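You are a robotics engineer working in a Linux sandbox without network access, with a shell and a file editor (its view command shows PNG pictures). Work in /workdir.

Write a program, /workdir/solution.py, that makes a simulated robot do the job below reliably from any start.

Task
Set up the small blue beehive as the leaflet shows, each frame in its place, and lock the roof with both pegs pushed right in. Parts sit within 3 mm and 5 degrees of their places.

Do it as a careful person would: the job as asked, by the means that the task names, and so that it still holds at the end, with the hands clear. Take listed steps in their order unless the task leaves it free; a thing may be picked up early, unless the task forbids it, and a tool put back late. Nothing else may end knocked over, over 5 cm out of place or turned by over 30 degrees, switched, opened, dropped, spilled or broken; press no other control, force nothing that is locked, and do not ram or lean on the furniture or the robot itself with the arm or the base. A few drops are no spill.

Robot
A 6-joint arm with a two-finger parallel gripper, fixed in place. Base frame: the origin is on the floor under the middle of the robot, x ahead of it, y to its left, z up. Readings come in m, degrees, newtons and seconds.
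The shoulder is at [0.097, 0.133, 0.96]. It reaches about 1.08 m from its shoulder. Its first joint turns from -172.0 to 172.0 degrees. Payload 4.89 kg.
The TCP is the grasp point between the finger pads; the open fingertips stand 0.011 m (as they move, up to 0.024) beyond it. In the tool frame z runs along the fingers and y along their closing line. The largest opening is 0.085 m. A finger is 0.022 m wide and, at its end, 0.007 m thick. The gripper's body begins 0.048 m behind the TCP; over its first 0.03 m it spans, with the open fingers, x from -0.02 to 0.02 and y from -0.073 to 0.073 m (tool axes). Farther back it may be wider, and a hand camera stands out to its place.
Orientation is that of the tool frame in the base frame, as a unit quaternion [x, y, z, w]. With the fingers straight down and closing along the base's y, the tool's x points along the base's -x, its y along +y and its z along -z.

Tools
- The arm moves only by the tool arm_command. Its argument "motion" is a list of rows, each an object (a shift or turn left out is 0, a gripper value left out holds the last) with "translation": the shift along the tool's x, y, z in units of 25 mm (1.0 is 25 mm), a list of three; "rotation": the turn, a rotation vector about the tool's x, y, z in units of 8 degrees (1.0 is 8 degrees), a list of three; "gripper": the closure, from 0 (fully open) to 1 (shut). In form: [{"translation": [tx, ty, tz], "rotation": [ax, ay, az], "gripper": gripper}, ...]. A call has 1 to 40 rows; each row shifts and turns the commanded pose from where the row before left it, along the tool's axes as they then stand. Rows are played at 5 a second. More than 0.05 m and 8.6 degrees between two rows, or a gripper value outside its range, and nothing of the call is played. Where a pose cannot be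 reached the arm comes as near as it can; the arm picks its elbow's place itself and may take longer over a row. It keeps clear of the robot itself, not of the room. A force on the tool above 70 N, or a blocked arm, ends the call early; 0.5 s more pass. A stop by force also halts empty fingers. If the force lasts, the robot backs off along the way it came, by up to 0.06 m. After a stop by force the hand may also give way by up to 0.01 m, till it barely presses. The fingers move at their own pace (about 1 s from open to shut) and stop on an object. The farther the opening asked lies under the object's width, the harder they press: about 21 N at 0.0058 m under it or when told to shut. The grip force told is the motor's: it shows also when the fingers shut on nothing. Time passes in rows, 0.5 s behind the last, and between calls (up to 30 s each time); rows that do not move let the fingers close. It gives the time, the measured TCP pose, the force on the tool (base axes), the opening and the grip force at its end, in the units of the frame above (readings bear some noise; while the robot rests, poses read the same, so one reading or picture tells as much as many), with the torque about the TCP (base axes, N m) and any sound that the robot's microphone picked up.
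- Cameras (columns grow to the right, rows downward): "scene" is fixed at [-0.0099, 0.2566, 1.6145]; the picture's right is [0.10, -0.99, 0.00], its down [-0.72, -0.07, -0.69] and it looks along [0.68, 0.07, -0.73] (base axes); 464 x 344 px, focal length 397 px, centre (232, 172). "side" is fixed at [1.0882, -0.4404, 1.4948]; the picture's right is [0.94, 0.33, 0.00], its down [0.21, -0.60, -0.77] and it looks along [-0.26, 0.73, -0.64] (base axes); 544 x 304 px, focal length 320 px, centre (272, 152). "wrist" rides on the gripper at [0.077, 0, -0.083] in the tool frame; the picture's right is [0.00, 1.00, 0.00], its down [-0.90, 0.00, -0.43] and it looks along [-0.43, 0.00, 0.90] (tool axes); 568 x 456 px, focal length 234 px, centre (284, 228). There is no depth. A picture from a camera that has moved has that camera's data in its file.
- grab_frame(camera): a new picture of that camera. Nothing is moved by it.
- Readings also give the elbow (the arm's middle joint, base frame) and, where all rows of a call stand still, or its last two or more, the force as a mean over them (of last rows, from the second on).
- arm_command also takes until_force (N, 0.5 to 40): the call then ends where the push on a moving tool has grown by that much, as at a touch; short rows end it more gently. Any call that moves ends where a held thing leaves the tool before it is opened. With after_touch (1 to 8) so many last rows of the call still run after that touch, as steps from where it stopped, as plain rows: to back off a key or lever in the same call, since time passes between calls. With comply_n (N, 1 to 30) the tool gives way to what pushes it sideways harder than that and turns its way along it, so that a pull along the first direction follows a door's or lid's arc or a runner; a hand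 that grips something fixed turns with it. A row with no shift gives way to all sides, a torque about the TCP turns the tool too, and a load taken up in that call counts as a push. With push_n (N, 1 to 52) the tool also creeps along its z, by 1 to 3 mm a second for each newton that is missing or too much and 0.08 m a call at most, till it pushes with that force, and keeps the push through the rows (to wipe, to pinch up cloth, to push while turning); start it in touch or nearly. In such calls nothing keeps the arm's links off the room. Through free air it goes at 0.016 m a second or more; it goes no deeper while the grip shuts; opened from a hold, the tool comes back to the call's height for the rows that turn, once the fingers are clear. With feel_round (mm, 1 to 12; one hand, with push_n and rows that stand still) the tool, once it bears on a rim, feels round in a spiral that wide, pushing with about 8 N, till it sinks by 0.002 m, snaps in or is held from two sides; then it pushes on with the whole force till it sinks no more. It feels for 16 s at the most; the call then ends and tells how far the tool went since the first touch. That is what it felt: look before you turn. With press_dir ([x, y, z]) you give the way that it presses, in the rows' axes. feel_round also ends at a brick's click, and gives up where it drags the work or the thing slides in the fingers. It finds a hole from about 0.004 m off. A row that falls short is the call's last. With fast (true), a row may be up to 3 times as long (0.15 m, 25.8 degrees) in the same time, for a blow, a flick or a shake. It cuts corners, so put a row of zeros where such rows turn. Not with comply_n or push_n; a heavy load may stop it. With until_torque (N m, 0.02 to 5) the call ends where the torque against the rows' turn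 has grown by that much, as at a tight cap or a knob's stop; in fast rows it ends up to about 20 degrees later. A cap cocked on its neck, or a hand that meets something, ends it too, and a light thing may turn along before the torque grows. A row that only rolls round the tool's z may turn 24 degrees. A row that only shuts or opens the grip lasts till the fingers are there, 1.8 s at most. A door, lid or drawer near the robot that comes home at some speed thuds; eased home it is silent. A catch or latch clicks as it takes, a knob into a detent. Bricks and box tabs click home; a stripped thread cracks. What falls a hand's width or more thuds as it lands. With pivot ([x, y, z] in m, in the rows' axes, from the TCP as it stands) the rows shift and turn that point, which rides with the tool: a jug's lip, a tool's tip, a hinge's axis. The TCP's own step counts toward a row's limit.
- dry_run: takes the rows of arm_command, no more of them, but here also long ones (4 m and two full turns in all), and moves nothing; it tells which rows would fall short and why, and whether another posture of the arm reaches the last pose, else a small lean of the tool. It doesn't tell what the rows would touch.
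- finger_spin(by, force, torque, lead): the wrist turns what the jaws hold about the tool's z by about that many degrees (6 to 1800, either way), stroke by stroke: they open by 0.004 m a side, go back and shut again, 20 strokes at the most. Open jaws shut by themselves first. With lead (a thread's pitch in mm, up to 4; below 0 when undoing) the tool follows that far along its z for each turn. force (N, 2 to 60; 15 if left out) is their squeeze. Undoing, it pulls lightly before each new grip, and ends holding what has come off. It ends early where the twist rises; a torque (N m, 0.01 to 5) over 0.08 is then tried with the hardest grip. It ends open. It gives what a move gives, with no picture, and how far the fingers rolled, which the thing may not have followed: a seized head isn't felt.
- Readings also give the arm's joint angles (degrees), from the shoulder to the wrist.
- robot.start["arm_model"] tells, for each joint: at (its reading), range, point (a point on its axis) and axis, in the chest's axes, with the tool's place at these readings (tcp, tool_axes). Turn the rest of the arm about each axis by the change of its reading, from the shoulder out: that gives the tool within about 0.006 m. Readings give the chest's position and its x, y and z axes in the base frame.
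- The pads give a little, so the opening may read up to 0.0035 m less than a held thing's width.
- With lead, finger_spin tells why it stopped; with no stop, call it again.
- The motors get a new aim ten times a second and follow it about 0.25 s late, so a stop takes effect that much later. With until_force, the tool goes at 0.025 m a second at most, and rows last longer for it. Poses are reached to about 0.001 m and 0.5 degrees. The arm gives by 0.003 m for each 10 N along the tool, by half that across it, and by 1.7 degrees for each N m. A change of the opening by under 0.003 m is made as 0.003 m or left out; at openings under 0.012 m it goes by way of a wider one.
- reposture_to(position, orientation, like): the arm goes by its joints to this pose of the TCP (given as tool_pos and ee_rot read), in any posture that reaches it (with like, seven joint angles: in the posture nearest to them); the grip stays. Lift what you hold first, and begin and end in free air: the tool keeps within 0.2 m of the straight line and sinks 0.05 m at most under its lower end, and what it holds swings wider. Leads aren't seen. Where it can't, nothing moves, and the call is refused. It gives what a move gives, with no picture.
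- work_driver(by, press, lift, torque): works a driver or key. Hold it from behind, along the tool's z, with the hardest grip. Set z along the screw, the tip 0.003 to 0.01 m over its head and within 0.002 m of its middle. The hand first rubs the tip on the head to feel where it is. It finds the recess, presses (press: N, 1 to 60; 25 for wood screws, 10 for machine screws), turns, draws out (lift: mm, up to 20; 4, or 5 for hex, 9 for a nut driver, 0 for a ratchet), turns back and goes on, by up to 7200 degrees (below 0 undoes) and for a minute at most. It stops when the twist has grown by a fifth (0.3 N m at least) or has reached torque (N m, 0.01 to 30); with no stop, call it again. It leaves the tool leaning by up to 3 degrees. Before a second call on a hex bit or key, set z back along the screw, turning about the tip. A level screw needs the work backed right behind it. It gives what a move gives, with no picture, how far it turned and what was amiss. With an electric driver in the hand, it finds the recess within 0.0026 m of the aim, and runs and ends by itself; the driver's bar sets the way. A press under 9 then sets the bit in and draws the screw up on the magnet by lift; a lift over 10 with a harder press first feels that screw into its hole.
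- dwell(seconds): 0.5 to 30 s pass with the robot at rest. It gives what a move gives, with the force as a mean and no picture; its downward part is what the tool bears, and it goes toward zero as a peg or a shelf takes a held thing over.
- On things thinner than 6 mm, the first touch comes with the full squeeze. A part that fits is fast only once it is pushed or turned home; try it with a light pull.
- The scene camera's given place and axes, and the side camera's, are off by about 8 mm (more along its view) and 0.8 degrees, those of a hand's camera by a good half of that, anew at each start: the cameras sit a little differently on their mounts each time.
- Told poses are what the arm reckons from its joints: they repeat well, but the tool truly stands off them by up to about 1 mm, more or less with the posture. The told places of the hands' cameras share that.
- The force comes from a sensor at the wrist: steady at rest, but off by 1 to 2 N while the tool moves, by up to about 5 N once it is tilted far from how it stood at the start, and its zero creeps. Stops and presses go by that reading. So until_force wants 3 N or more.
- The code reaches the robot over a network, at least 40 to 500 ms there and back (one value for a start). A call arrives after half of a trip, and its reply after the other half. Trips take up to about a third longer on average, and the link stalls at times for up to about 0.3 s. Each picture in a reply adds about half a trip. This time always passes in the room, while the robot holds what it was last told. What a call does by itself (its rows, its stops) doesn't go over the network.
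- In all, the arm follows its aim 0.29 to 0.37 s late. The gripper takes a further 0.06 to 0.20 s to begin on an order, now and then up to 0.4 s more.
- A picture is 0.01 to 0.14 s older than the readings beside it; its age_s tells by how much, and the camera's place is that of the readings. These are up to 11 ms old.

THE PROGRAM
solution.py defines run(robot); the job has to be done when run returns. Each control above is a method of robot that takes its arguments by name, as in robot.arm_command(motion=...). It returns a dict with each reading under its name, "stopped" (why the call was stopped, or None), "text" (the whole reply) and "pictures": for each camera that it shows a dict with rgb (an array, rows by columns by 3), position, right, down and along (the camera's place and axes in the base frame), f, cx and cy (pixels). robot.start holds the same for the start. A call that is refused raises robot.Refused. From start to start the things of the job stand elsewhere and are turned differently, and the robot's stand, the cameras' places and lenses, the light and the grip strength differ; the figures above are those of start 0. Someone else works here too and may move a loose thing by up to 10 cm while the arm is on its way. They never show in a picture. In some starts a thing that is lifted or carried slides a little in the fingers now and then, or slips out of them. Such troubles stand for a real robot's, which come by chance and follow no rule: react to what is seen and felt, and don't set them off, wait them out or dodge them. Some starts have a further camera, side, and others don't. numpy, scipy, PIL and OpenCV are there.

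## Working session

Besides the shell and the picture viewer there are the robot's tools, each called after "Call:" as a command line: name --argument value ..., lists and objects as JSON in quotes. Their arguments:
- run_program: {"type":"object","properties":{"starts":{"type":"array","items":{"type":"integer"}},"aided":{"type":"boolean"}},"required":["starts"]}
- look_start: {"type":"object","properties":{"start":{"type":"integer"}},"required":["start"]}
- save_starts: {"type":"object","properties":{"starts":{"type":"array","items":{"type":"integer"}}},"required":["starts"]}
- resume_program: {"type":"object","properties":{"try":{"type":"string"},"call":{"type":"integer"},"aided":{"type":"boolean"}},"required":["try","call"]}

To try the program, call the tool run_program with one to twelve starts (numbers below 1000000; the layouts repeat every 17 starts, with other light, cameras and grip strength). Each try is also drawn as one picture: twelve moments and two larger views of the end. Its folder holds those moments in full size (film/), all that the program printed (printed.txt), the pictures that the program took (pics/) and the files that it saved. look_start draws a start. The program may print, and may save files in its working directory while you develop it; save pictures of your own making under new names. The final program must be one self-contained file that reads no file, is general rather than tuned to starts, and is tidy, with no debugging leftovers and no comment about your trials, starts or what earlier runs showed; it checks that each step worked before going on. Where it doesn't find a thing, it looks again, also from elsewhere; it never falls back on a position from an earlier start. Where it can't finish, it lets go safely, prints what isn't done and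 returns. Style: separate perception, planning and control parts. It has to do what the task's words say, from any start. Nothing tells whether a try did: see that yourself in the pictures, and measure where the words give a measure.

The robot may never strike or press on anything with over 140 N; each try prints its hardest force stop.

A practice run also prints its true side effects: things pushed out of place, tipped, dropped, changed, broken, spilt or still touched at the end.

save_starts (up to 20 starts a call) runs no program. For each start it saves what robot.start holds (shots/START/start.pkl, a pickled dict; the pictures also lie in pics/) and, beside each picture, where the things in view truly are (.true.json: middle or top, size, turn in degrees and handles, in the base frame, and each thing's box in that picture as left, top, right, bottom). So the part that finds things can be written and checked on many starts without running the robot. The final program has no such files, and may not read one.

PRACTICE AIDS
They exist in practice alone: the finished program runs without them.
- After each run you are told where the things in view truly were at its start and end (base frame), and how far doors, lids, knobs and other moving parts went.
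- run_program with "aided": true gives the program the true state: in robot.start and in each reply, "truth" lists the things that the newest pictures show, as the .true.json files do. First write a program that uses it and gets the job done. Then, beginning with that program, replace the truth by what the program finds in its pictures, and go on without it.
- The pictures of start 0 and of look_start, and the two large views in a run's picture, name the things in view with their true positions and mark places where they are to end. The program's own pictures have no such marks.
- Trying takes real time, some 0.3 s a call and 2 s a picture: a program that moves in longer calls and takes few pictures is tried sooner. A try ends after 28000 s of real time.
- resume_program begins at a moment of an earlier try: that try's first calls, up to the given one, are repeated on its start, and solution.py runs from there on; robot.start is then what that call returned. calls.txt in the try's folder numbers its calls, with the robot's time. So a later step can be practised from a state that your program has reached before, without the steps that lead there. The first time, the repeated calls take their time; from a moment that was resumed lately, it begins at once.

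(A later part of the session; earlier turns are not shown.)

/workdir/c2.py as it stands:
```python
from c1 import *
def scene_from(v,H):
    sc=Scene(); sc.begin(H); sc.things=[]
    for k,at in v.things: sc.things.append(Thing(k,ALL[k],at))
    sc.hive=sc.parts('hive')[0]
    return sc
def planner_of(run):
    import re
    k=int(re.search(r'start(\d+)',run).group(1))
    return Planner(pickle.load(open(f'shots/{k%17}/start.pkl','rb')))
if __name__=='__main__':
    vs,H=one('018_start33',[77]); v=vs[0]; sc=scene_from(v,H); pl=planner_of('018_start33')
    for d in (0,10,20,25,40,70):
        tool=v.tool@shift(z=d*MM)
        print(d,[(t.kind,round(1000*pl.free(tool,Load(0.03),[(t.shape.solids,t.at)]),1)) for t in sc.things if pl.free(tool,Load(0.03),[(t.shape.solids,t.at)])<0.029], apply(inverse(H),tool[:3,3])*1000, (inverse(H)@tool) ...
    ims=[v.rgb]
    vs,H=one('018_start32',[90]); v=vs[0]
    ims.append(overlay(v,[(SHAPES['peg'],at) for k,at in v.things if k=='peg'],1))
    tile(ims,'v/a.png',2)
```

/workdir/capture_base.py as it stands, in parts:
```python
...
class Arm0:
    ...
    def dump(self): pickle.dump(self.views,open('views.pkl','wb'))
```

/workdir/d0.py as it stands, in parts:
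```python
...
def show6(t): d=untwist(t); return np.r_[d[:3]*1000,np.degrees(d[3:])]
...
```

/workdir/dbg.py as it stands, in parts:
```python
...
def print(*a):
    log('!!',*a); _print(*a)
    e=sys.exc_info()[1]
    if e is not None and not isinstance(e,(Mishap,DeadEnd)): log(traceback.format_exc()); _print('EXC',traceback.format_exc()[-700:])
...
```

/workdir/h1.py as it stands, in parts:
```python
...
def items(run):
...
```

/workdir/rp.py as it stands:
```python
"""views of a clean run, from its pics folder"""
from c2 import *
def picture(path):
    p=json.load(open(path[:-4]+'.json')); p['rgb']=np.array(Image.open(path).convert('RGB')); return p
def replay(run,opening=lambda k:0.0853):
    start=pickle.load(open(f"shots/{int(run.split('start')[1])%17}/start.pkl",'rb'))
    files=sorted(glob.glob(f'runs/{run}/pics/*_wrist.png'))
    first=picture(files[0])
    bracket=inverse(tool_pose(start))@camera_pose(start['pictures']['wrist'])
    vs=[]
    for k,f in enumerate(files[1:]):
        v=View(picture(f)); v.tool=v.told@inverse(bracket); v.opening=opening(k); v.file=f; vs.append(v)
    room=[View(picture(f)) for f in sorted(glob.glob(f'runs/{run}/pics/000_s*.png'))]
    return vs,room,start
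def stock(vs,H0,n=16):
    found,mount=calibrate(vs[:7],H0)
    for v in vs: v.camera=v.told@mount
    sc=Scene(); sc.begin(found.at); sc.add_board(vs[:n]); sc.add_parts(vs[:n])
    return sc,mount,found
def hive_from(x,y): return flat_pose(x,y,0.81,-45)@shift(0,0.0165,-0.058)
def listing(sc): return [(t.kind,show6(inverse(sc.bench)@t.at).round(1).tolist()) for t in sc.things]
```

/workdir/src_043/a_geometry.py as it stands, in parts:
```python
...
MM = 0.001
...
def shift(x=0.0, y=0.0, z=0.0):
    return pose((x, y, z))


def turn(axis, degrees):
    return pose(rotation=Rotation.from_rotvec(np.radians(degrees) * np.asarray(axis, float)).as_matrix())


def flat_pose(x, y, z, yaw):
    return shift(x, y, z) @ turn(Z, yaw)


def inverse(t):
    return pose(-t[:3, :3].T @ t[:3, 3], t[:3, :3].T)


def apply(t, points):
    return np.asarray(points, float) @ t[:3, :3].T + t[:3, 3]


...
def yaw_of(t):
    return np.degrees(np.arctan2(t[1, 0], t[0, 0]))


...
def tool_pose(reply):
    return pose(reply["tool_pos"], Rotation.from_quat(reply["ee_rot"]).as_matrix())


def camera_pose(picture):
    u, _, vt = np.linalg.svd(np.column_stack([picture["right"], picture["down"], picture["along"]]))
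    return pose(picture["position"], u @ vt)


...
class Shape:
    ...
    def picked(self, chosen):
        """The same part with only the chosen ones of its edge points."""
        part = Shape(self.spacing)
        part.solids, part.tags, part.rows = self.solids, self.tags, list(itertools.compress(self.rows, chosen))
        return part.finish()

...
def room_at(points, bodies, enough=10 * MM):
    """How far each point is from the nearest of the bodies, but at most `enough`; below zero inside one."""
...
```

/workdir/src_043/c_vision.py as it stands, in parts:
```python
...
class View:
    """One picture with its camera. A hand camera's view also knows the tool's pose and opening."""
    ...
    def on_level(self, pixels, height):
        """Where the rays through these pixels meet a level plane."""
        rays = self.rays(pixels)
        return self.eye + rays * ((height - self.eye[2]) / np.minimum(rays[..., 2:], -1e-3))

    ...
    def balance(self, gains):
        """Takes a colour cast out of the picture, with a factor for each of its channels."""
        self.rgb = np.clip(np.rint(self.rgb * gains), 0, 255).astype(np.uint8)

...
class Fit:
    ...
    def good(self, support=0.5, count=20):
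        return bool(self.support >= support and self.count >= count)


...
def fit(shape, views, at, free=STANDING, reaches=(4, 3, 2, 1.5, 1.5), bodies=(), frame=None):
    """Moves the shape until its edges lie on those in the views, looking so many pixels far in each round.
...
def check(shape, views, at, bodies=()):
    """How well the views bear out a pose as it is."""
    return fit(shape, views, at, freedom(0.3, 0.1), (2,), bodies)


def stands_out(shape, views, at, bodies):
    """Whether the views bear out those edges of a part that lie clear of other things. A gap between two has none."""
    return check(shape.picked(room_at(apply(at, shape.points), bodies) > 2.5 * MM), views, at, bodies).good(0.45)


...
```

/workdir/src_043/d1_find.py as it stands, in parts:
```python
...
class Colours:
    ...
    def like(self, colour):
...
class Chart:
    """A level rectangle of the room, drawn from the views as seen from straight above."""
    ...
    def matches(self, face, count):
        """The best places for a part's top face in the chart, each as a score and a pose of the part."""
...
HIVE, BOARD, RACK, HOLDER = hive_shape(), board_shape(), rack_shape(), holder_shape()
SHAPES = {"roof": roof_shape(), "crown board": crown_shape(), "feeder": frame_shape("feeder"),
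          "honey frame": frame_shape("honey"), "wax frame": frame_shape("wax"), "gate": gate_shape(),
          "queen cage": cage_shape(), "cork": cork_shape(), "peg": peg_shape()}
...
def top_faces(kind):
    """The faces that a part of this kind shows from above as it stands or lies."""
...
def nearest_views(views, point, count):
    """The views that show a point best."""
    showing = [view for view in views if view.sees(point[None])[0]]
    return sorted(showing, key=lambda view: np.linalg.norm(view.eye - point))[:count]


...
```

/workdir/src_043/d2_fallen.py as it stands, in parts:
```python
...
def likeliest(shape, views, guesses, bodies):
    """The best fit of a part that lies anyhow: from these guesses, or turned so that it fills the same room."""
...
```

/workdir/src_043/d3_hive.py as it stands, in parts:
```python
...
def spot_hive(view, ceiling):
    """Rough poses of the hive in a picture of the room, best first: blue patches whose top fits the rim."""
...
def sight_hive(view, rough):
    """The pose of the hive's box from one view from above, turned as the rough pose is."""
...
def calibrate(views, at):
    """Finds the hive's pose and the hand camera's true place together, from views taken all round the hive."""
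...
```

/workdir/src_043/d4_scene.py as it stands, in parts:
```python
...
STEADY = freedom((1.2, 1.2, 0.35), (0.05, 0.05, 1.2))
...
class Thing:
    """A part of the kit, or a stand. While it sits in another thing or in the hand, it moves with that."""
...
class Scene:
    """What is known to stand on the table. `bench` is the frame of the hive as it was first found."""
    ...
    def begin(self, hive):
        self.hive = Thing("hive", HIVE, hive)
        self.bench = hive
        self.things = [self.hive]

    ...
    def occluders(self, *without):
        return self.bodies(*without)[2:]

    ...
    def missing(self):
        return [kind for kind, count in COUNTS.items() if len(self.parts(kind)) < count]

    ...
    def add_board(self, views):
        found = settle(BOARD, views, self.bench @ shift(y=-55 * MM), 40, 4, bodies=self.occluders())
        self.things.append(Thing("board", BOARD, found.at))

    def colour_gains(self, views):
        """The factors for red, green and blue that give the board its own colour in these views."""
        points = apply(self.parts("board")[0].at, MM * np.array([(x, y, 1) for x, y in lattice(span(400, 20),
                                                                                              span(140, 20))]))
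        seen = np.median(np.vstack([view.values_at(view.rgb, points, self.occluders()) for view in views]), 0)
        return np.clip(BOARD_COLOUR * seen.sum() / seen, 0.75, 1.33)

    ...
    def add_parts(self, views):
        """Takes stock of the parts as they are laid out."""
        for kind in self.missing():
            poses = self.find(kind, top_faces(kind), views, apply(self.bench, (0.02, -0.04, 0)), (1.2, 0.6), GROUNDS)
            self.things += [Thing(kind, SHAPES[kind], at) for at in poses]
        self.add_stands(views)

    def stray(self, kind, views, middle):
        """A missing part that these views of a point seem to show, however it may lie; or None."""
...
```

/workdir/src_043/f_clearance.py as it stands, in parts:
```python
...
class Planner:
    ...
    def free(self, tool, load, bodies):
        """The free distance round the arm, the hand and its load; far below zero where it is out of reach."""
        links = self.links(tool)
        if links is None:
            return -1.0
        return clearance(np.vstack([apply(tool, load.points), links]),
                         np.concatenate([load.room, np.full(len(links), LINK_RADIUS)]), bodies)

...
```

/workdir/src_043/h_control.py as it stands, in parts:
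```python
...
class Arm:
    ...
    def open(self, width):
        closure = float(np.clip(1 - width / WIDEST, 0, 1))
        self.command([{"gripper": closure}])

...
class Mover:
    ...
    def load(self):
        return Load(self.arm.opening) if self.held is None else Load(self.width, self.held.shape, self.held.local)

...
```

View /workdir/v/g144.png

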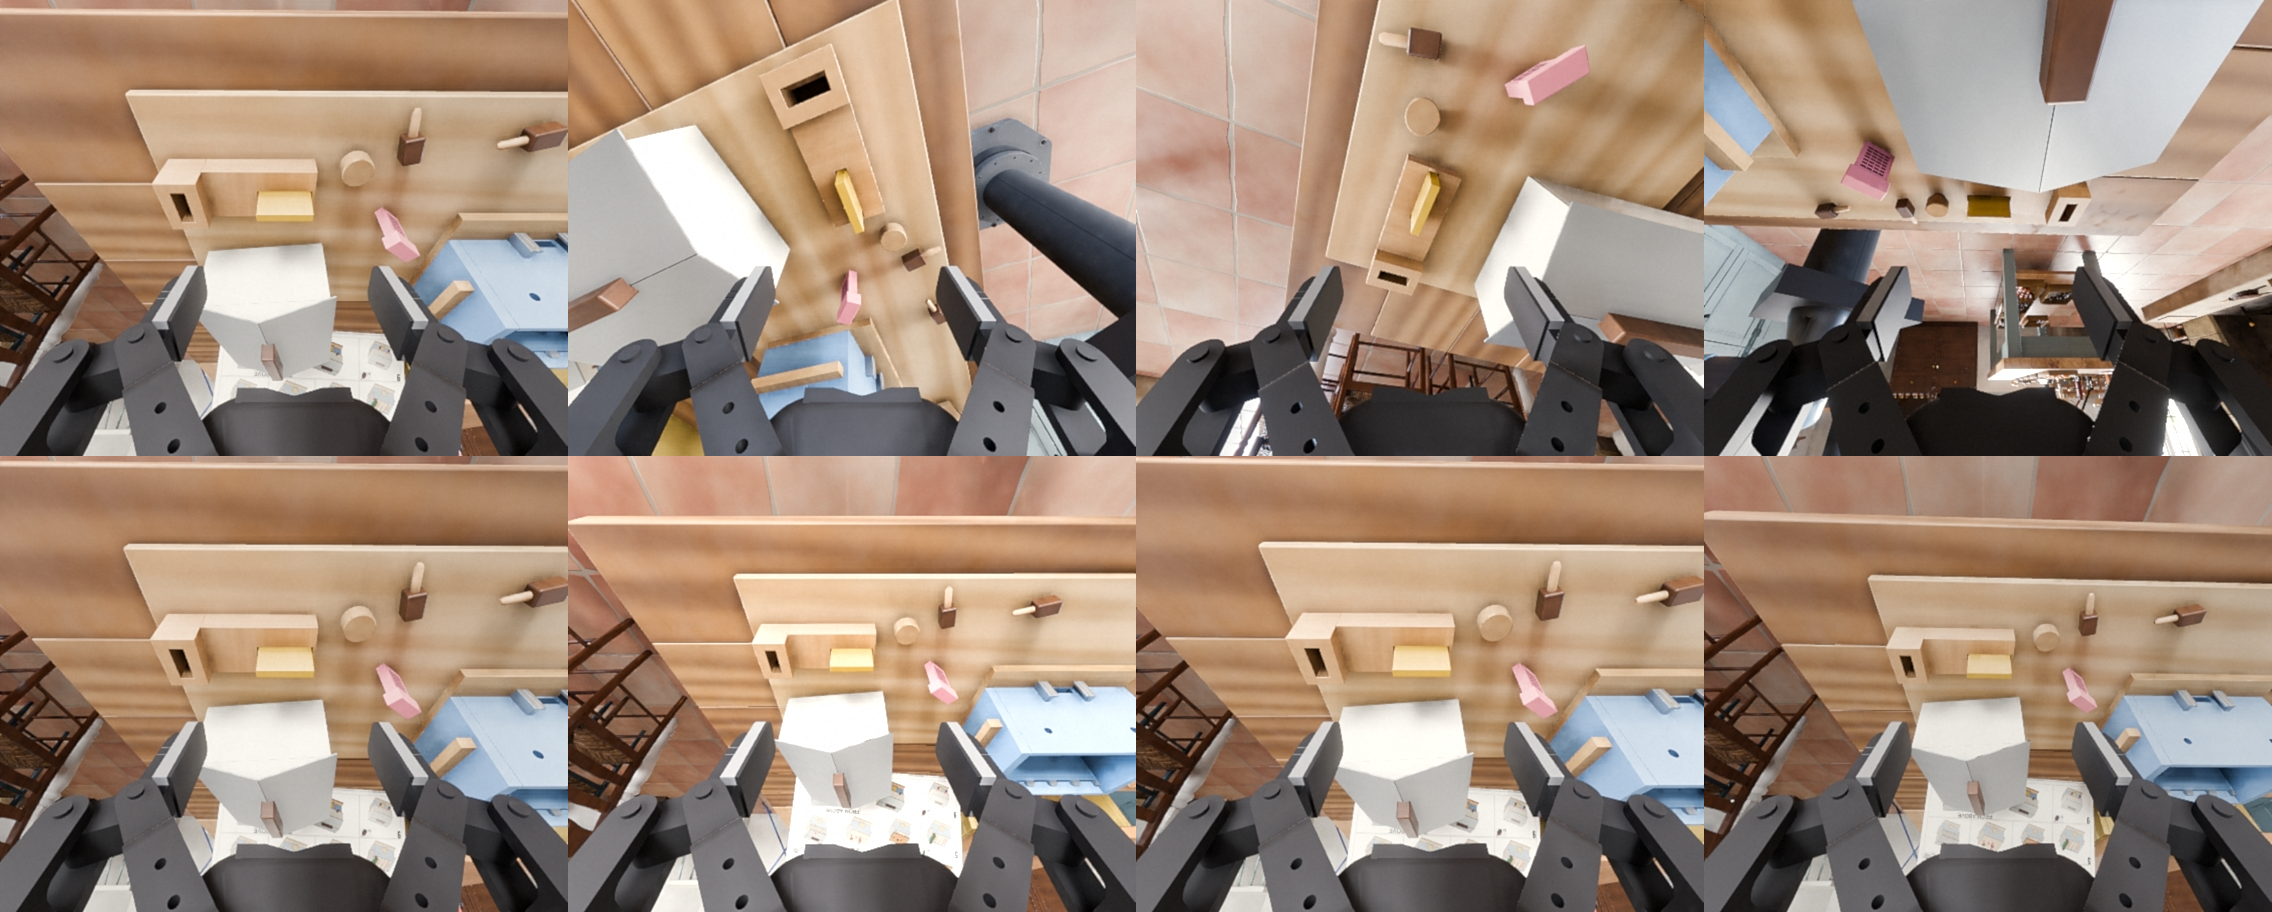

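```bash
cd /workdir && sed -n '/^class Shape/,$p' src/a_geometry.py; cat c1.py | head -60; cat build.py; nproc
```

```text
class Shape:
    """A rigid part as the camera meets it: points along its edges and the solids that hide things.

    All measures are given in millimetres, in the part's own frame.
    """

    CONVEX, THIN, CONCAVE, SMOOTH, FINE = range(5)
    SHARP = (CONVEX, THIN)

    def __init__(self, spacing):
        self.spacing = spacing
        self.solids = []
        self.rows = []
        self.tags = []
        self.straight = np.zeros((0, 2, 3))

    def edge(self, a, b, normal, other, kind=CONVEX, tag=""):
        """A straight edge between the faces with these two outward normals."""
        a, b = np.array(a, float), np.array(b, float)
        length = np.linalg.norm(b - a)
        count = max(1, int(round(length / self.spacing)))
        for share in (np.arange(count) + 0.5) / count:
            self.rows.append([*(MM * (a + share * (b - a))), *unit(b - a), *unit(normal), *unit(other),
                              kind, len(self.tags)])
        self.tags.append(tag)
        if kind in self.SHARP and length > 10:
            self.straight = np.vstack([self.straight, [[MM * a, MM * b]]])

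    def outline(self, corners, normal, tag="", kind=CONVEX):
        """The closed outline of a mark or a hole on a face. A fine one shows only from well in front of the face."""
        for a, b in zip(corners, np.roll(corners, -1, 0)):
            self.edge(a, b, normal, normal, kind, tag)

    def ring(self, centre, axis, radius, solid_side=False, tag=""):
        """A round edge on the face that the axis stands on."""
        axis = np.array(axis, float)
        u = unit(np.cross(axis, X if abs(axis[0]) < 0.9 else Y))
        v = np.cross(axis, u)
        count = max(24, int(2 * np.pi * radius / self.spacing))
        for angle in np.arange(count) * 2 * np.pi / count:
            out = np.cos(angle) * u + np.sin(angle) * v
            self.rows.append([*(MM * (np.array(centre) + radius * out)), *np.cross(axis, out), *axis,
                              *(out if solid_side else axis), self.CONVEX, len(self.tags)])
        self.tags.append(tag)

    def block(self, xs, ys, zs, skip=(), tag="", inset=0.0):
        """A box with its edges, but for those of the faces named in skip, such as "-z".

        The inset is the radius of rounded edges; they are then taken at the middle of the rounding.
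        """
        limits = np.array([xs, ys, zs], float)
        self.solids.append(box(*(limits + 0.3 * inset * np.array([1, -1]))))
        for along in range(3):
            i, j = (along + 1) % 3, (along + 2) % 3
            for si, sj in itertools.product((0, 1), repeat=2):
                if "-+"[si] + "xyz"[i] in skip or "-+"[sj] + "xyz"[j] in skip:
                    continue
                ni, nj = np.eye(3)[i] * (2 * si - 1), np.eye(3)[j] * (2 * sj - 1)
                ends = np.zeros((2, 3))
                ends[:, along] = limits[along] + inset * np.array([1, -1])
                ends[:, i], ends[:, j] = limits[i, si], limits[j, sj]
                self.edge(*(ends - 0.3 * inset * (ni + nj)), ni, nj, tag=tag)

    def plate(self, x, y, zs, tag=""):
        """A thin, flat box. Where a narrow side is barely seen, it is the farther edge of that side that shows."""
        self.solids.append(box((-x, x), (-y, y), zs))
        for z, face in zip(zs, (-Z, Z)):
            corners = rectangle(x, y, z)
            for a, b in zip(corners, np.roll(corners, -1, 0)):
                self.edge(a, b, face, np.cross(b - a, Z), self.THIN, tag)

    def rod(self, a, b, radius, ends, tag=""):
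        """A cylinder from a to b with its contours; ends gives the radius of each end's round edge, if it shows."""
        a, b = np.array(a, float), np.array(b, float)
        axis = unit(b - a)
        u = unit(np.cross(axis, X if abs(axis[0]) < 0.9 else Y))
        v = np.cross(axis, u)

        def out(angle):
            return np.cos(angle) * u + np.sin(angle) * v

        step = 2 * np.pi / 36
        for angle in np.arange(36) * step:
            self.edge(a + radius * out(angle), b + radius * out(angle),
                      out(angle - step / 2), out(angle + step / 2), self.SMOOTH, tag)
        for end, sign, end_radius in zip((a, b), (-1, 1), ends):
            if end_radius:
                self.ring(end, sign * axis, end_radius, True, tag)
        self.solids.append(Solid([MM * (end + radius * out(angle)) for end in (a, b)
                                  for angle in np.arange(12) * np.pi / 6]))

    def finish(self):
        table = np.array(self.rows).reshape(-1, 14)
        self.points, self.tangents, self.normals, self.others = np.split(table[:, :12], 4, axis=1)
        self.kinds, self.edges = table[:, 12].astype(int), table[:, 13].astype(int)
        self.point_tags = np.array(self.tags)[self.edges]
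        self.corners = np.vstack([solid.corners for solid in self.solids])
        self.middle = (self.corners.min(0) + self.corners.max(0)) / 2
        self.top = np.array([*self.middle[:2], self.corners[:, 2].max()])
        self.radius = np.linalg.norm(self.corners - self.middle, axis=1).max()
        return self

    def picked(self, chosen):
        """The same part with only the chosen ones of its edge points."""
        part = Shape(self.spacing)
        part.solids, part.tags, part.rows = self.solids, self.tags, list(itertools.compress(self.rows, chosen))
        return part.finish()

    def only(self, *tags):
        """The same part with only the edges that bear these tags."""
        return self.picked(np.isin(self.point_tags, tags))

    def surface(self):
        return np.vstack([solid.surface(2.5 * self.spacing * MM) for solid in self.solids])

    def facing(self, eye):
        """Which edge points are turned towards an eye given in the part's frame."""
        sight = unit(eye - self.points)
        one = np.einsum("ij,ij->i", sight, self.normals)
        two = np.einsum("ij,ij->i", sight, self.others)
        return np.choose(self.kinds, [np.maximum(one, two) > 0.05, (one > 0) != ((two > 0) & (two < 0.35)),
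                                      np.minimum(one, two) > 0.05, one * two <= 0, one > 0.45])


def hidden(eye, points, bodies, margin=-0.25 * MM):
    """Which points are hidden from the eye by any of the bodies, each a list of solids with a pose."""
    out = np.zeros(len(points), bool)
    if len(points) == 0:
        return out
    for solids, at in bodies:
        back = inverse(at)
        local_eye, local = apply(back, eye), apply(back, points)
        rays = unit(local - local_eye)
        for solid in solids:
            to_middle = solid.middle - local_eye
            near = ~out & (to_middle @ to_middle - (rays @ to_middle) ** 2 < (solid.radius + abs(margin)) ** 2)
            if near.any():
                out[near] = solid.hides(local_eye, local[near], margin)
    return out


def room_at(points, bodies, enough=10 * MM):
    """How far each point is from the nearest of the bodies, but at most `enough`; below zero inside one."""
    room = np.full(len(points), enough)
    for solids, at in bodies:
        local = apply(inverse(at), points)
        for solid in solids:
            near = ((local > solid.low - enough) & (local < solid.high + enough)).all(1)
            room[near] = np.minimum(room[near], solid.distance(local[near]))
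    return room


def apart(shape, one, other):
    """How far a part moves at most between two poses."""
    return np.linalg.norm(apply(one, shape.corners) - apply(other, shape.corners), axis=1).max()
from d0 import *
def one(run,ks):
    d=pickle.load(open(f'runs/{run}/views.pkl','rb')); out=[]
    for k in ks:
        r=d['views'][k]; v=View(r['pic'],r['tool'],r['opening']); v.camera=v.told@d['mount']; v.truth=r['truth']; v.things=r['things']; v.call=r['call']; out.append(v)
    return out,d['hive']
if __name__=='__main__':
    vs,H=one('014_start0',[87,89,90])
    ims=[crop(v,apply(H,(x,-0.08,0.086)),50,4) for v,x in zip(vs,(0.054,0.054,0.0))]
    vs,H=one('014_start9',[77,78,79])
    ims+=[crop(v,apply(H,(0.022,0.258,0.08)),100,2) for v in vs]
    tile(ims,'v/a.png',3)
import sys
from dev import source
s=source('abcdefghi')
if len(sys.argv)>1: s+=open('dbg.py').read()+''.join('\n'+x+'\n' for x in sys.argv[2:])
open('solution.py','w').write(s); compile(s,'solution.py','exec')
2
```

```bash
cd /workdir && cat > y2.py <<'E'
from rp import *
import sys
from multiprocessing import Pool
def rough(vs,room,start,run):
    # hive from the run's own first close view
    sc=Scene()
    for r in room:
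        for g in spot_hive(r,start['tool_pos'][2]):
            for a in (0,180):
                f=sight_hive(vs[0],g@turn(Z,a))
                if f and f.good(0.6) and abs((yaw_of(f.at)+45+180)%360-180)<20: return f.at
def one_run(run):
    vs,room,start=replay(run)
    vs=vs[:16]
    H=rough(vs,room,start,run)
    if H is None: return run,None
    found,mount=calibrate(vs[:7],H)
    for v in vs: v.camera=v.told@mount
    sc=Scene(); sc.begin(found.at); sc.add_board(vs); g=sc.colour_gains(vs)
    for v in vs: v.balance(g)
    sc.add_parts(vs)
    return run,(mount,g,found.at,[(t.kind,t.at) for t in sc.things],sc.missing())
if __name__=='__main__':
    runs=sorted(os.path.basename(p) for p in glob.glob('runs/042_*')+glob.glob('runs/044_*'))
    with Pool(4) as p: R=dict(p.map(one_run,runs))
    pickle.dump(R,open('y2.pkl','wb'))
    for r,v in R.items(): print(r,v and v[-1])
E
timeout 570 python y2.py
```

```text
(no output)
```

```bash
cd /workdir && ls -la y2.pkl; sed -n '1,98p' src/d3_hive.py; pkill -f y2.py; cat d0.py | head -40
```

```text
# ======================================================================================
# Perception: the hive, and the hand camera's true place
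# ======================================================================================

HIVE_BOX, HIVE_FRONT = HIVE.only("rim", "inside", "corner"), HIVE.only("guide", "hole")
RIM = Face(HIVE, np.eye(4), (0, 0, 116), 180, ["rim", "inside"],
           blue=lattice((-96, 96), (-50, 0, 50)) + lattice((-60, 0, 60), (-64, 64)))
LEVEL = freedom(30, (0.02, 0.02, 10))
MOUNT_FREEDOM = freedom(5, 0.6)
POSTURE_FREEDOM = freedom(0.3, 0.04)


def spot_hive(view, ceiling):
    """Rough poses of the hive in a picture of the room, best first: blue patches whose top fits the rim."""
    mask = (view.colours.like("blue") > 0.8).astype(np.uint8)
    mask = cv2.morphologyEx(mask, cv2.MORPH_CLOSE, np.ones((5, 5), np.uint8))
    _, _, stats, middles = cv2.connectedComponentsWithStats(mask)
    areas = stats[:, cv2.CC_STAT_AREA]
    found = []
    for patch in 1 + np.argsort(-areas[1:])[:6]:
        matches = []
        for height in np.arange(ceiling - 0.4, ceiling, 0.025):
            point = view.on_level(middles[patch], height)
            size = np.sqrt(areas[patch]) * np.linalg.norm(point - view.eye) / view.focal
            if 0.08 < size < 0.3 and np.hypot(*point[:2]) < 1.15:
                matches += Chart([view], pose(point), (0.42, 0.42), 3 * MM).matches(RIM, 1)
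        found += sorted(matches, key=lambda match: -match[0])[:1]
    return [at for score, at in sorted(found, key=lambda match: -match[0]) if score > 0.27]


def sight_hive(view, rough):
    """The pose of the hive's box from one view from above, turned as the rough pose is."""
    matches = []
    for rise in span(0.09, 0.01):
        matches += Chart([view], rough @ shift(z=RIM.height + rise), (0.44, 0.38), 2 * MM).matches(RIM, 1)
    fits = [fit(HIVE_BOX, [view], at @ turn(Z, 0 if at[:3, 0] @ rough[:3, 0] > 0 else 180), LEVEL, (6, 5, 4, 3, 2, 1.5))
            for _, at in sorted(matches, key=lambda match: -match[0])[:3]]
    return max(fits, key=lambda found: found.support)


def face_entrance(views, at):
    """The hive's pose or its half turn, whichever has the entrance where the views show it."""
    return max((at, at @ turn(Z, 180)), key=lambda turned: check(HIVE_FRONT, views, turned).evidence)


def fit_with_mount(shape, views, at, mount, reaches):
    """Fits a level shape together with the mount, which corrects the hand camera's told place in all the views.

    Each view may also be a little off by itself, with the arm's posture. Gives the fit and the mount.
    """
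    frame = pose(apply(at, shape.middle))
    in_frame, moved, result = inverse(frame) @ at, np.eye(4), Fit(at)
    postures = np.zeros((len(views), 6))
    spreads = np.concatenate([LEVEL, MOUNT_FREEDOM] + [POSTURE_FREEDOM] * len(views))
    for reach in reaches:
        rows, figures = [], []
        for k, view in enumerate(views):
            view.camera = view.told @ mount @ twist(postures[k])
            if measured := measure_edges(view, shape, result.at, (), reach):
                points, terms, own_figures = measured
                row = np.zeros((len(points), len(spreads)))
                row[:, :6] = twist_terms(frame @ moved, points, terms)
                row[:, 6:12] = row[:, 12 + 6 * k:18 + 6 * k] = -twist_terms(view.camera, points, terms)
                rows.append(row)
                figures.append(own_figures)
        if not rows:
            break
        misses, clear, share = np.vstack(figures).T
        state = np.concatenate([untwist(moved), untwist(mount), postures.ravel()])
        step, left = robust_step(np.vstack(rows), misses, clear * share, state, spreads, reach)
        moved, mount = moved @ twist(step[:6]), mount @ twist(step[6:12])
        postures += step[12:].reshape(-1, 6)
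        result = Fit(frame @ moved @ in_frame, support_of(clear, left), len(left))
    for view in views:
        view.camera = view.told @ mount
    return result, mount


def calibrate(views, at):
    """Finds the hive's pose and the hand camera's true place together, from views taken all round the hive."""
    marks = MM * rectangle(102, 67, 116)
    search = offset_grid(span(12, 1.5), span(12, 1.5), span(12, 3), span(1, 1))
    state, sightings = np.zeros(12), []

    def misses(values):
        offsets = [apply(told @ twist(values[:6]) @ seen, marks) - apply(at @ twist(values[6:]), marks)
                   for told, seen in sightings]
        return np.concatenate([np.ravel(offsets) / MM, values / np.concatenate([MOUNT_FREEDOM, LEVEL])])

    for view in views:
        view.camera, expected = view.told @ twist(state[:6]), at @ twist(state[6:])
        best = search[edge_scores(HIVE_BOX, [view], expected, search, 1).argmax()]
        found = fit(HIVE_BOX, [view], expected @ best, freedom(5, 1), (4, 3, 2, 1.5, 1.5))
        if found.good(0.6):
            sightings.append((view.told, inverse(view.camera) @ found.at))
            state = least_squares(misses, state, loss="soft_l1", x_scale=0.01).x
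    found, mount = fit_with_mount(HIVE_BOX, views, at @ twist(state[6:]), twist(state[:6]), (3, 3, 2))
    return fit_with_mount(HIVE, views, face_entrance(views, found.at), mount, (2, 1.5, 1.5))
import numpy as np, pickle, cv2, time, json, glob
from dev import *
exec(source('abcdefghi'))
def wrap(d): return (d+180.0)%360.0-180.0
np.set_printoptions(precision=2,suppress=True,linewidth=160)
def load(run):
    d=pickle.load(open(f'runs/{run}/views.pkl','rb')); out=[]
    for r in d['views']:
        v=View(r['pic'],r['tool'],r['opening']); v.camera=v.told@d['mount']; v.tag=r['tag']; v.truth=r['truth']; out.append(v)
    return out,d['hive']
def tile(ims,name,cols=2,s=1):
    h=max(i.shape[0] for i in ims); w=max(i.shape[1] for i in ims)
    ims=[np.pad(i,((0,h-i.shape[0]),(0,w-i.shape[1]),(0,0))) for i in ims]
    while len(ims)%cols: ims.append(ims[0]*0)
    a=np.vstack([np.hstack(ims[k:k+cols]) for k in range(0,len(ims),cols)])
    Image.fromarray(cv2.resize(a,None,fx=s,fy=s,interpolation=cv2.INTER_AREA if s<1 else cv2.INTER_CUBIC)).save(name)
def overlay(v,items,s=3,crop=None,bodies=()):
    im=cv2.resize(v.rgb,None,fx=s,fy=s,interpolation=cv2.INTER_CUBIC); allp=[]
    for shape,at in items:
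        idx,px,n=edge_points(v,shape,at,bodies); allp.append(px)
        for p in px: cv2.circle(im,tuple(np.round(((p+0.5)*s-0.5)*4).astype(int)),3,(255,0,0),-1,cv2.LINE_AA,2)
    if crop is not None and len(np.vstack(allp)):
        px=np.vstack(allp); lo=np.maximum((px.min(0)-crop)*s,0).astype(int); hi=((px.max(0)+crop)*s).astype(int); im=im[lo[1]:hi[1],lo[0]:hi[0]]
    return im
def show6(t): d=untwist(t); return np.r_[d[:3]*1000,np.degrees(d[3:])]
RUNS=[f'009_start{k}' for k in (0,2,3,5,6,9,11,14,16)]
NAMES={'red-marked honey frame':'honey','pale wax frame':'wax','frame feeder':'feeder','entrance gate':'gate','crown board':'crown','queen cage':'cage','cork bung':'cork','hive roof':'roof','roof peg':'peg','hive body':'hive'}
def truth_pose(o):
    n=NAMES.get(o['name']); c=flat_pose(*o['centre'],o['yaw'])
    if n in('honey','wax','feeder'): return c@shift(z=0.0425)
    if n=='gate': return c@shift(z=-0.026)
    if n=='crown': return c@shift(z=-0.0145)
    if n=='cage': return c@turn(Y,o['tilt'])@shift(z=-0.027)
    if n=='cork': return c@shift(z=-0.0115)
    if n=='roof': return c@shift(z=-0.059)
    if n=='peg': return c@shift(y=0.0015)
    if n=='hive': return c@shift(0,0.0165,-0.058)
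def truths(vs):
    d={}
    for v in vs:ls: cannot access 'y2.pkl': No such file or directory
```

```bash
cd /workdir && ls shots | head -30 | tr '\n' ' '; ls shots/8 shots/8/pics; cat > y2.py <<'E'
import os
os.environ['OMP_NUM_THREADS']='1'; os.environ['OPENBLAS_NUM_THREADS']='1'
from rp import *
import sys
cv2.setNumThreads(1)
def true_of(k,name):
    for f in glob.glob(f'shots/{k%17}/pics/*.true.json'):
        d=json.load(open(f)); d=d if isinstance(d,list) else d.get('things',d)
        for o in d:
            if o['name']==name: return o
def survey_views(run,n=16):
    start=pickle.load(open(f"shots/{int(run.split('start')[1])%17}/start.pkl",'rb'))
    files=sorted(glob.glob(f'runs/{run}/pics/*_wrist.png'))
    bracket=inverse(tool_pose(start))@camera_pose(start['pictures']['wrist']); vs=[]
    for f in files[1:n+1]:
        v=View(picture(f)); v.tool=v.told@inverse(bracket); v.opening=0.0853; v.file=f; vs.append(v)
    return vs
def one_run(run):
    vs=survey_views(run)
    o=true_of(int(run.split('start')[1]),'hive body')
    found,mount=calibrate(vs[:7],hive_from(*o['centre'][:2]))
    for v in vs: v.camera=v.told@mount
    sc=Scene(); sc.begin(found.at); sc.add_board(vs); g=sc.colour_gains(vs)
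    for v in vs: v.balance(g)
    sc.add_parts(vs)
    return (mount,g,found.at,[(t.kind,t.at) for t in sc.things],sc.missing(),found.support)
if __name__=='__main__':
    for p in sorted(glob.glob(f'runs/{sys.argv[1]}_*')):
        run=os.path.basename(p); t=time.time(); r=one_run(run)
        pickle.dump(r,open(f'v/sv_{run}.pkl','wb')); print(run,r[-2],round(r[-1],2),round(time.time()-t),flush=True)
E
(timeout 560 python y2.py 042 > y2_a.txt 2>&1 &) ; timeout 560 python y2.py 044 > y2_b.txt 2>&1; sleep 5; cat y2_a.txt y2_b.txt
```

```text
0 1 10 11 12 121 123 13 14 15 16 2 3 4 47 48 5 58 6 7 8 9 shots/8:
pics
start.pkl

shots/8/pics:
000_scene.json
000_scene.png
000_scene.true.json
000_side.json
000_side.png
000_side.true.json
000_wrist.json
000_wrist.png
000_wrist.true.json
042_start126 [] 0.92 36
Traceback (most recent call last):
  File "/workdir/y2.py", line 29, in <module>
    run=os.path.basename(p); t=time.time(); r=one_run(run)
                                              ~~~~~~~^^^^^
  File "/workdir/y2.py", line 21, in one_run
    found,mount=calibrate(vs[:7],hive_from(*o['centre'][:2]))
                                            ~^^^^^^^^^^
TypeError: 'NoneType' object is not subscriptable
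044_start138 [] 0.92 35
044_start139 [] 0.87 36
Traceback (most recent call last):
  File "/workdir/y2.py", line 29, in <module>
    run=os.path.basename(p); t=time.time(); r=one_run(run)
                                              ~~~~~~~^^^^^
  File "/workdir/y2.py", line 21, in one_run
    found,mount=calibrate(vs[:7],hive_from(*o['centre'][:2]))
                                            ~^^^^^^^^^^
TypeError: 'NoneType' object is not subscriptable
```

```bash
cd /workdir && python - <<'E'
s=open('y2.py').read()
s=s.replace("""    o=true_of(int(run.split('start')[1]),'hive body')
    found,mount=calibrate(vs[:7],hive_from(*o['centre'][:2]))""","""    v=vs[1]; p=v.on_level(v.centre,0.868)
    found,mount=calibrate(vs[:7],sight_hive(vs[0],flat_pose(p[0],p[1],0.752,-45)).at)""")
s=s.replace("run=os.path.basename(p); t=time.time();","run=os.path.basename(p); t=time.time()\n        if os.path.exists(f'v/sv_{run}.pkl'): continue\n       ")
open('y2.py','w').write(s)
E
(timeout 560 python y2.py 042 > y2_a.txt 2>&1 &) ; timeout 560 python y2.py 044 > y2_b.txt 2>&1; sleep 15; cat y2_a.txt y2_b.txt
```

```text
042_start127 [] 0.9 39
042_start128 [] 0.91 39
042_start129 [] 0.88 39
042_start130 [] 0.87 37
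042_start131 [] 0.86 26
042_start132 [] 0.92 32
042_start133 [] 0.93 32
042_start134 [] 0.92 34
042_start135 [] 0.91 28
042_start136 [] 0.91 22
044_start140 [] 0.85 38
044_start141 [] 0.94 38
044_start142 [] 0.88 39
044_start143 [] 0.93 38
044_start144 [] 0.9 24
044_start145 [] 0.9 32
044_start146 [] 0.9 31
044_start147 [] 0.91 33
044_start148 [] 0.91 28
044_start149 [] 0.92 22
```

```bash
cd /workdir && cat > y3.py <<'E'
from y2 import *
G=SHAPES['gate']; TOP=G.picked(G.points[:,2]>22*MM)
for p in sorted(glob.glob('v/sv_*.pkl')):
    run=p[5:-4]; mount,g,H,things,_,_=pickle.load(open(p,'rb'))
    vs=survey_views(run)
    for v in vs: v.camera=v.told@mount; v.balance(g)
    sc=Scene(); sc.begin(H); row=[]
    sc.things+=[Thing(k,{'board':BOARD}.get(k) or SHAPES[k],at) for k,at in things if k in SHAPES or k=='board']
    for t in sc.things[2:]:
        before=sc.things[:sc.things.index(t)]
        bodies=sc.bodies()[:1]+[(x.shape.solids,x.at) for x in before]
        near=nearest_views(vs,apply(t.at,t.shape.top),4)
        f=check(t.shape,near,t.at,bodies); so=check(t.shape.picked(room_at(apply(t.at,t.shape.points),bodies)>2.5*MM),near,t.at,bodies)
        s='%s %.2f/%.2f'%(t.kind[:5],f.support,so.support)
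        if t.kind=='gate':
            u=check(TOP,near,t.at,bodies); face=top_faces('gate')[0]
            score=Chart(vs,H@shift(*apply(inverse(H),t.middle)[:2],face.height),(0.12,0.12),1.5*MM).matches(face,1)[0][0]
            s+=' [top %.2f n%d, score %.2f]'%(u.support,u.count,score)
        row.append(s)
    print(run[-3:],' '.join(row),flush=True)
E
timeout 560 python y3.py
```

```text
126 roof 0.95/0.94 crown 0.89/0.89 feede 0.73/0.73 honey 0.81/0.81 honey 0.82/0.82 wax f 0.91/0.91 wax f 0.81/0.81 gate 0.74/0.81 [top 0.94 n341, score 0.52] queen 0.88/0.88 cork 0.84/0.84 peg 0.75/0.76 peg 0.64/0.62
127 roof 0.85/0.85 crown 0.78/0.78 feede 0.70/0.70 honey 0.78/0.78 honey 0.78/0.78 wax f 0.87/0.87 wax f 0.81/0.81 gate 0.66/0.71 [top 0.85 n331, score 0.47] queen 0.88/0.89 cork 0.78/0.78 peg 0.86/0.87 peg 0.80/0.81
128 roof 0.90/0.89 crown 0.83/0.83 feede 0.64/0.64 honey 0.78/0.78 honey 0.78/0.78 wax f 0.76/0.76 wax f 0.68/0.68 gate 0.69/0.75 [top 0.88 n374, score 0.37] queen 0.80/0.80 cork 0.77/0.77 peg 0.85/0.81 peg 0.79/0.78
129 roof 0.85/0.84 crown 0.78/0.78 feede 0.65/0.65 honey 0.77/0.77 honey 0.71/0.71 wax f 0.78/0.78 wax f 0.71/0.71 gate 0.55/0.63 [top 0.76 n358, score 0.40] queen 0.83/0.84 cork 0.67/0.67 peg 0.74/0.72 peg 0.74/0.72
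130 roof 0.91/0.89 crown 0.88/0.88 feede 0.62/0.62 honey 0.76/0.76 honey 0.78/0.78 wax f 0.81/0.81 wax f 0.77/0.77 gate 0.73/0.81 [top 0.96 n344, score 0.41] queen 0.81/0.89 cork 0.71/0.70 peg 0.76/0.76 peg 0.77/0.73
131 roof 0.82/0.80 crown 0.76/0.76 feede 0.67/0.67 honey 0.76/0.76 honey 0.71/0.71 wax f 0.78/0.78 wax f 0.75/0.75 gate 0.64/0.70 [top 0.81 n319, score 0.33] queen 0.75/0.78 cork 0.74/0.75 peg 0.66/0.66 peg 0.67/0.64
132 roof 0.87/0.88 crown 0.87/0.87 feede 0.64/0.64 honey 0.84/0.84 honey 0.78/0.78 wax f 0.84/0.84 wax f 0.74/0.74 gate 0.70/0.76 [top 0.88 n352, score 0.45] queen 0.85/0.87 cork 0.69/0.69 peg 0.81/0.80 peg 0.83/0.84
133 roof 0.94/0.94 crown 0.84/0.84 feede 0.70/0.70 honey 0.82/0.82 honey 0.77/0.77 wax f 0.84/0.84 wax f 0.69/0.69 gate 0.69/0.77 [top 0.85 n374, score 0.43] queen 0.92/0.92 cork 0.79/0.79 peg 0.76/0.73 peg 0.82/0.83
134 roof 0.96/0.95 crown 0.81/0.81 feede 0.68/0.68 honey 0.87/0.87 honey 0.83/0.83 wax f 0.89/0.89 wax f 0.85/0.85 gate 0.72/0.79 [top 0.91 n344, score 0.42] queen 0.85/0.83 cork 0.81/0.81 peg 0.85/0.84 peg 0.80/0.78
135 roof 0.93/0.92 crown 0.84/0.84 feede 0.73/0.73 honey 0.82/0.82 honey 0.83/0.83 wax f 0.86/0.86 wax f 0.84/0.84 gate 0.74/0.82 [top 0.96 n356, score 0.46] queen 0.87/0.86 cork 0.87/0.87 peg 0.80/0.77 peg 0.77/0.75
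136 roof 0.84/0.86 crown 0.85/0.85 feede 0.64/0.64 honey 0.81/0.81 honey 0.79/0.79 wax f 0.82/0.82 wax f 0.76/0.76 gate 0.73/0.77 [top 0.88 n374, score 0.30] queen 0.80/0.85 cork 0.76/0.76 peg 0.73/0.77 peg 0.71/0.69
138 roof 0.91/0.91 crown 0.94/0.94 feede 0.75/0.75 honey 0.85/0.85 honey 0.80/0.80 wax f 0.86/0.86 wax f 0.79/0.79 gate 0.75/0.78 [top 0.89 n374, score 0.33] queen 0.72/0.73 cork 0.85/0.85 peg 0.83/0.83 peg 0.75/0.71
139 roof 0.91/0.91 crown 0.77/0.77 feede 0.64/0.64 honey 0.76/0.76 honey 0.78/0.78 wax f 0.77/0.77 wax f 0.75/0.75 gate 0.58/0.62 [top 0.69 n331, score 0.39] queen 0.90/0.91 cork 0.73/0.73 peg 0.70/0.69 peg 0.59/0.56
140 roof 0.82/0.82 crown 0.80/0.80 feede 0.58/0.58 honey 0.75/0.75 honey 0.73/0.73 wax f 0.75/0.75 wax f 0.78/0.78 gate 0.62/0.70 [top 0.82 n369, score 0.43] queen 0.72/0.72 cork 0.76/0.76 peg 0.76/0.75 peg 0.73/0.78
141 roof 0.94/0.93 crown 0.81/0.81 feede 0.69/0.69 honey 0.84/0.84 honey 0.80/0.80 wax f 0.87/0.87 wax f 0.74/0.74 gate 0.69/0.74 [top 0.87 n374, score 0.58] queen 0.88/0.88 cork 0.71/0.71 peg 0.83/0.83 peg 0.75/0.75
142 roof 0.91/0.91 crown 0.70/0.70 feede 0.66/0.66 honey 0.82/0.82 honey 0.75/0.75 wax f 0.83/0.83 wax f 0.80/0.80 gate 0.73/0.78 [top 0.90 n374, score 0.48] queen 0.76/0.77 cork 0.75/0.75 peg 0.74/0.73 peg 0.71/0.72
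143 roof 0.95/0.95 crown 0.87/0.87 feede 0.65/0.65 honey 0.87/0.87 honey 0.84/0.84 wax f 0.86/0.86 wax f 0.80/0.80 gate 0.66/0.72 [top 0.89 n374, score 0.51] queen 0.91/0.91 cork 0.85/0.85 peg 0.85/0.83 peg 0.77/0.75
144 roof 0.84/0.83 crown 0.79/0.79 feede 0.69/0.69 honey 0.82/0.82 honey 0.78/0.78 wax f 0.86/0.86 wax f 0.81/0.81 gate 0.61/0.67 [top 0.80 n344, score 0.30] queen 0.80/0.79 cork 0.80/0.80 peg 0.78/0.77 peg 0.72/0.72
145 roof 0.90/0.89 crown 0.79/0.79 feede 0.62/0.62 honey 0.80/0.80 honey 0.74/0.74 wax f 0.80/0.80 wax f 0.72/0.72 gate 0.75/0.82 [top 0.92 n344, score 0.45] queen 0.81/0.81 cork 0.78/0.78 peg 0.83/0.84 peg 0.74/0.74
146 roof 0.92/0.91 crown 0.74/0.74 feede 0.63/0.63 honey 0.82/0.82 honey 0.78/0.78 wax f 0.82/0.82 wax f 0.72/0.72 gate 0.68/0.73 [top 0.87 n330, score 0.40] queen 0.86/0.86 cork 0.77/0.77 peg 0.77/0.74 peg 0.75/0.72
147 roof 0.90/0.93 crown 0.80/0.80 feede 0.64/0.64 honey 0.80/0.80 honey 0.78/0.78 wax f 0.92/0.92 wax f 0.82/0.82 gate 0.72/0.78 [top 0.93 n340, score 0.32] queen 0.82/0.89 cork 0.76/0.75 peg 0.87/0.86 peg 0.82/0.79
148 roof 0.93/0.92 crown 0.88/0.88 feede 0.79/0.79 honey 0.84/0.84 honey 0.82/0.82 wax f 0.85/0.85 wax f 0.79/0.79 gate 0.70/0.75 [top 0.87 n374, score 0.33] queen 0.88/0.88 cork 0.82/0.83 peg 0.84/0.82 peg 0.84/0.86
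149 roof 0.84/0.86 crown 0.86/0.86 feede 0.80/0.80 honey 0.83/0.83 honey 0.79/0.79 wax f 0.87/0.87 wax f 0.81/0.81 gate 0.69/0.78 [top 0.91 n374, score 0.37] queen 0.91/0.92 cork 0.71/0.71 peg 0.78/0.75 peg 0.75/0.73
```

```bash
cd /workdir && cat > y4.py <<'E'
from y2 import *
G=SHAPES['gate']; TOP=G.picked(G.points[:,2]>22*MM)
run='044_start144'; mount,g,H,things,_,_=pickle.load(open(f'v/sv_{run}.pkl','rb'))
vs=survey_views(run,80)
for v in vs: v.camera=v.told@mount; v.balance(g)
sc=Scene(); sc.begin(H)
sc.things+=[Thing(k,{'board':BOARD,'rack':RACK}.get(k) or SHAPES[k],at) for k,at in things if k not in('hive','gate','holder')]
gate=[at for k,at in things if k=='gate'][0]
for a,b,c,spot in ((31,36,40,(220,90)),(45,50,54,(220,-140)),(69,74,78,(440,-140))):
    point=apply(H,MM*np.array([*spot,50]))
    part=sc.stray('gate',vs[a:b],point)
    print('stray',part and show6(inverse(H)@part.at).round(1))
    for at in ([part.at] if part else [])+[gate]:
        bodies=sc.occluders()
        for shape in (G,TOP):
            steady=fit(shape,vs[a:c],at,STEADY,bodies=bodies); free=likeliest(shape,vs[a:c],[at],bodies)
            print('  steady %.2f n%d'%(steady.support,steady.count),'free %.2f'%free.support,show6(inverse(H)@free.at).round(1),stands_out(shape,vs[a:c],steady.at,bodies))
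face=top_faces('gate')[0]; ims=[]
for p in sorted(glob.glob('v/sv_*.pkl')):
    run=p[5:-4]; mount,g,H,things,_,_=pickle.load(open(p,'rb')); vs=survey_views(run)
    for v in vs: v.camera=v.told@mount; v.balance(g)
    gate=[at for k,at in things if k=='gate'][0]
    ch=Chart(vs,gate@shift(z=face.height),(0.12,0.12),1.5*MM); c=ch.colours
    sl=np.s_[39:42,28:53]
    print(run[-3:],'score %.2f'%ch.matches(face,1)[0][0],'yellow %.2f'%c.like('yellow')[sl].mean(),'redder %.1f yellower %.1f light %.2f'%(c.redder[sl].mean(),c.yellower[sl].mean(),c.light[sl].mean()),'| wood r %.1f y %.1f'%(np.median(c.redder),np.median(c.yellower)))
E
timeout 560 python y4.py
```

```text
stray [ 299.  -142.9    0.8    3.7   -6.7 -178.5]
  steady 0.58 n1450 free 0.60 [ 297.9 -138.2   -0.4   -0.     2.2 -179.9] True
  steady 0.76 n766 free 0.83 [ 298.1 -140.6   -0.1   -0.3    2.2  180. ] True
  steady 0.56 n1492 free 0.60 [ 297.9 -138.2   -0.4    1.4    0.1    0.1] True
  steady 0.82 n766 free 0.83 [ 298.1 -140.5   -0.1   -1.3   -0.2   -0. ] True
stray [ 298.1 -139.8   53.    -0.7 -178.3    1. ]
  steady 0.65 n1482 free 0.66 [ 298.1 -139.7   52.4   -0.   178.9    2. ] True
  steady 0.47 n619 free 0.88 [ 298.3 -139.9    0.3   -0.1    0.6  179.8] True
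  steady 0.65 n1402 free 0.66 [ 298.  -139.7   52.4 -178.7   -0.    -1.9] True
  steady 0.87 n850 free 0.88 [ 298.3 -139.9    0.3   -0.4   -0.1   -0.2] True
stray [ 298.8 -139.2    0.4   -0.    -0.     0.7]
  steady 0.66 n1426 free 0.66 [ 298.9 -138.9    0.     0.5   -0.7    0.3] True
  steady 0.93 n859 free 0.94 [ 298.5 -140.5   -0.2   -1.5   -0.2    0.4] True
  steady 0.65 n1426 free 0.66 [ 298.9 -138.9    0.     0.5   -0.7    0.3] True
  steady 0.93 n858 free 0.94 [ 298.5 -140.5   -0.2   -1.5   -0.2    0.4] True
126 score 0.53 yellow 1.00 redder 8.2 yellower 19.5 light 1.15 | wood r 9.6 y 8.8
127 score 0.47 yellow 0.87 redder 8.1 yellower 14.5 light 0.99 | wood r 8.8 y 8.1
128 score 0.36 yellow 1.00 redder 8.0 yellower 21.1 light 1.01 | wood r 9.0 y 9.7
129 score 0.39 yellow 0.98 redder 6.2 yellower 16.3 light 0.95 | wood r 7.9 y 7.5
130 score 0.41 yellow 1.00 redder 9.1 yellower 20.4 light 1.04 | wood r 9.4 y 8.9
131 score 0.33 yellow 0.92 redder 7.3 yellower 14.8 light 0.99 | wood r 7.1 y 7.2
132 score 0.45 yellow 1.00 redder 8.1 yellower 18.8 light 1.01 | wood r 8.8 y 8.5
133 score 0.43 yellow 1.00 redder 9.0 yellower 23.5 light 1.17 | wood r 10.0 y 10.6
134 score 0.42 yellow 1.00 redder 7.0 yellower 16.3 light 0.96 | wood r 8.5 y 7.7
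135 score 0.46 yellow 1.00 redder 8.0 yellower 18.9 light 0.99 | wood r 8.0 y 7.5
136 score 0.30 yellow 1.00 redder 8.3 yellower 21.1 light 1.04 | wood r 8.9 y 10.3
137 score 0.43 yellow 1.00 redder 8.7 yellower 22.7 light 1.01 | wood r 9.0 y 9.5
138 score 0.33 yellow 1.00 redder 8.0 yellower 21.9 light 0.97 | wood r 9.6 y 10.7
139 score 0.39 yellow 0.97 redder 7.5 yellower 16.2 light 0.98 | wood r 8.8 y 8.1
140 score 0.43 yellow 1.00 redder 7.6 yellower 19.4 light 0.98 | wood r 9.3 y 10.4
141 score 0.57 yellow 1.00 redder 8.1 yellower 21.0 light 1.13 | wood r 9.7 y 9.2
142 score 0.48 yellow 1.00 redder 8.1 yellower 19.5 light 1.05 | wood r 8.9 y 8.8
143 score 0.51 yellow 1.00 redder 8.4 yellower 17.4 light 1.16 | wood r 9.8 y 8.8
144 score 0.30 yellow 0.48 redder 7.5 yellower 13.1 light 1.00 | wood r 8.6 y 8.2
145 score 0.46 yellow 1.00 redder 8.2 yellower 24.4 light 1.00 | wood r 8.8 y 9.1
146 score 0.41 yellow 0.80 redder 7.6 yellower 14.2 light 0.99 | wood r 8.8 y 8.4
147 score 0.32 yellow 1.00 redder 9.8 yellower 22.2 light 1.04 | wood r 9.8 y 9.2
148 score 0.34 yellow 1.00 redder 9.1 yellower 19.6 light 0.98 | wood r 7.7 y 7.1
149 score 0.38 yellow 1.00 redder 8.9 yellower 22.4 light 0.99 | wood r 9.1 y 8.8
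```

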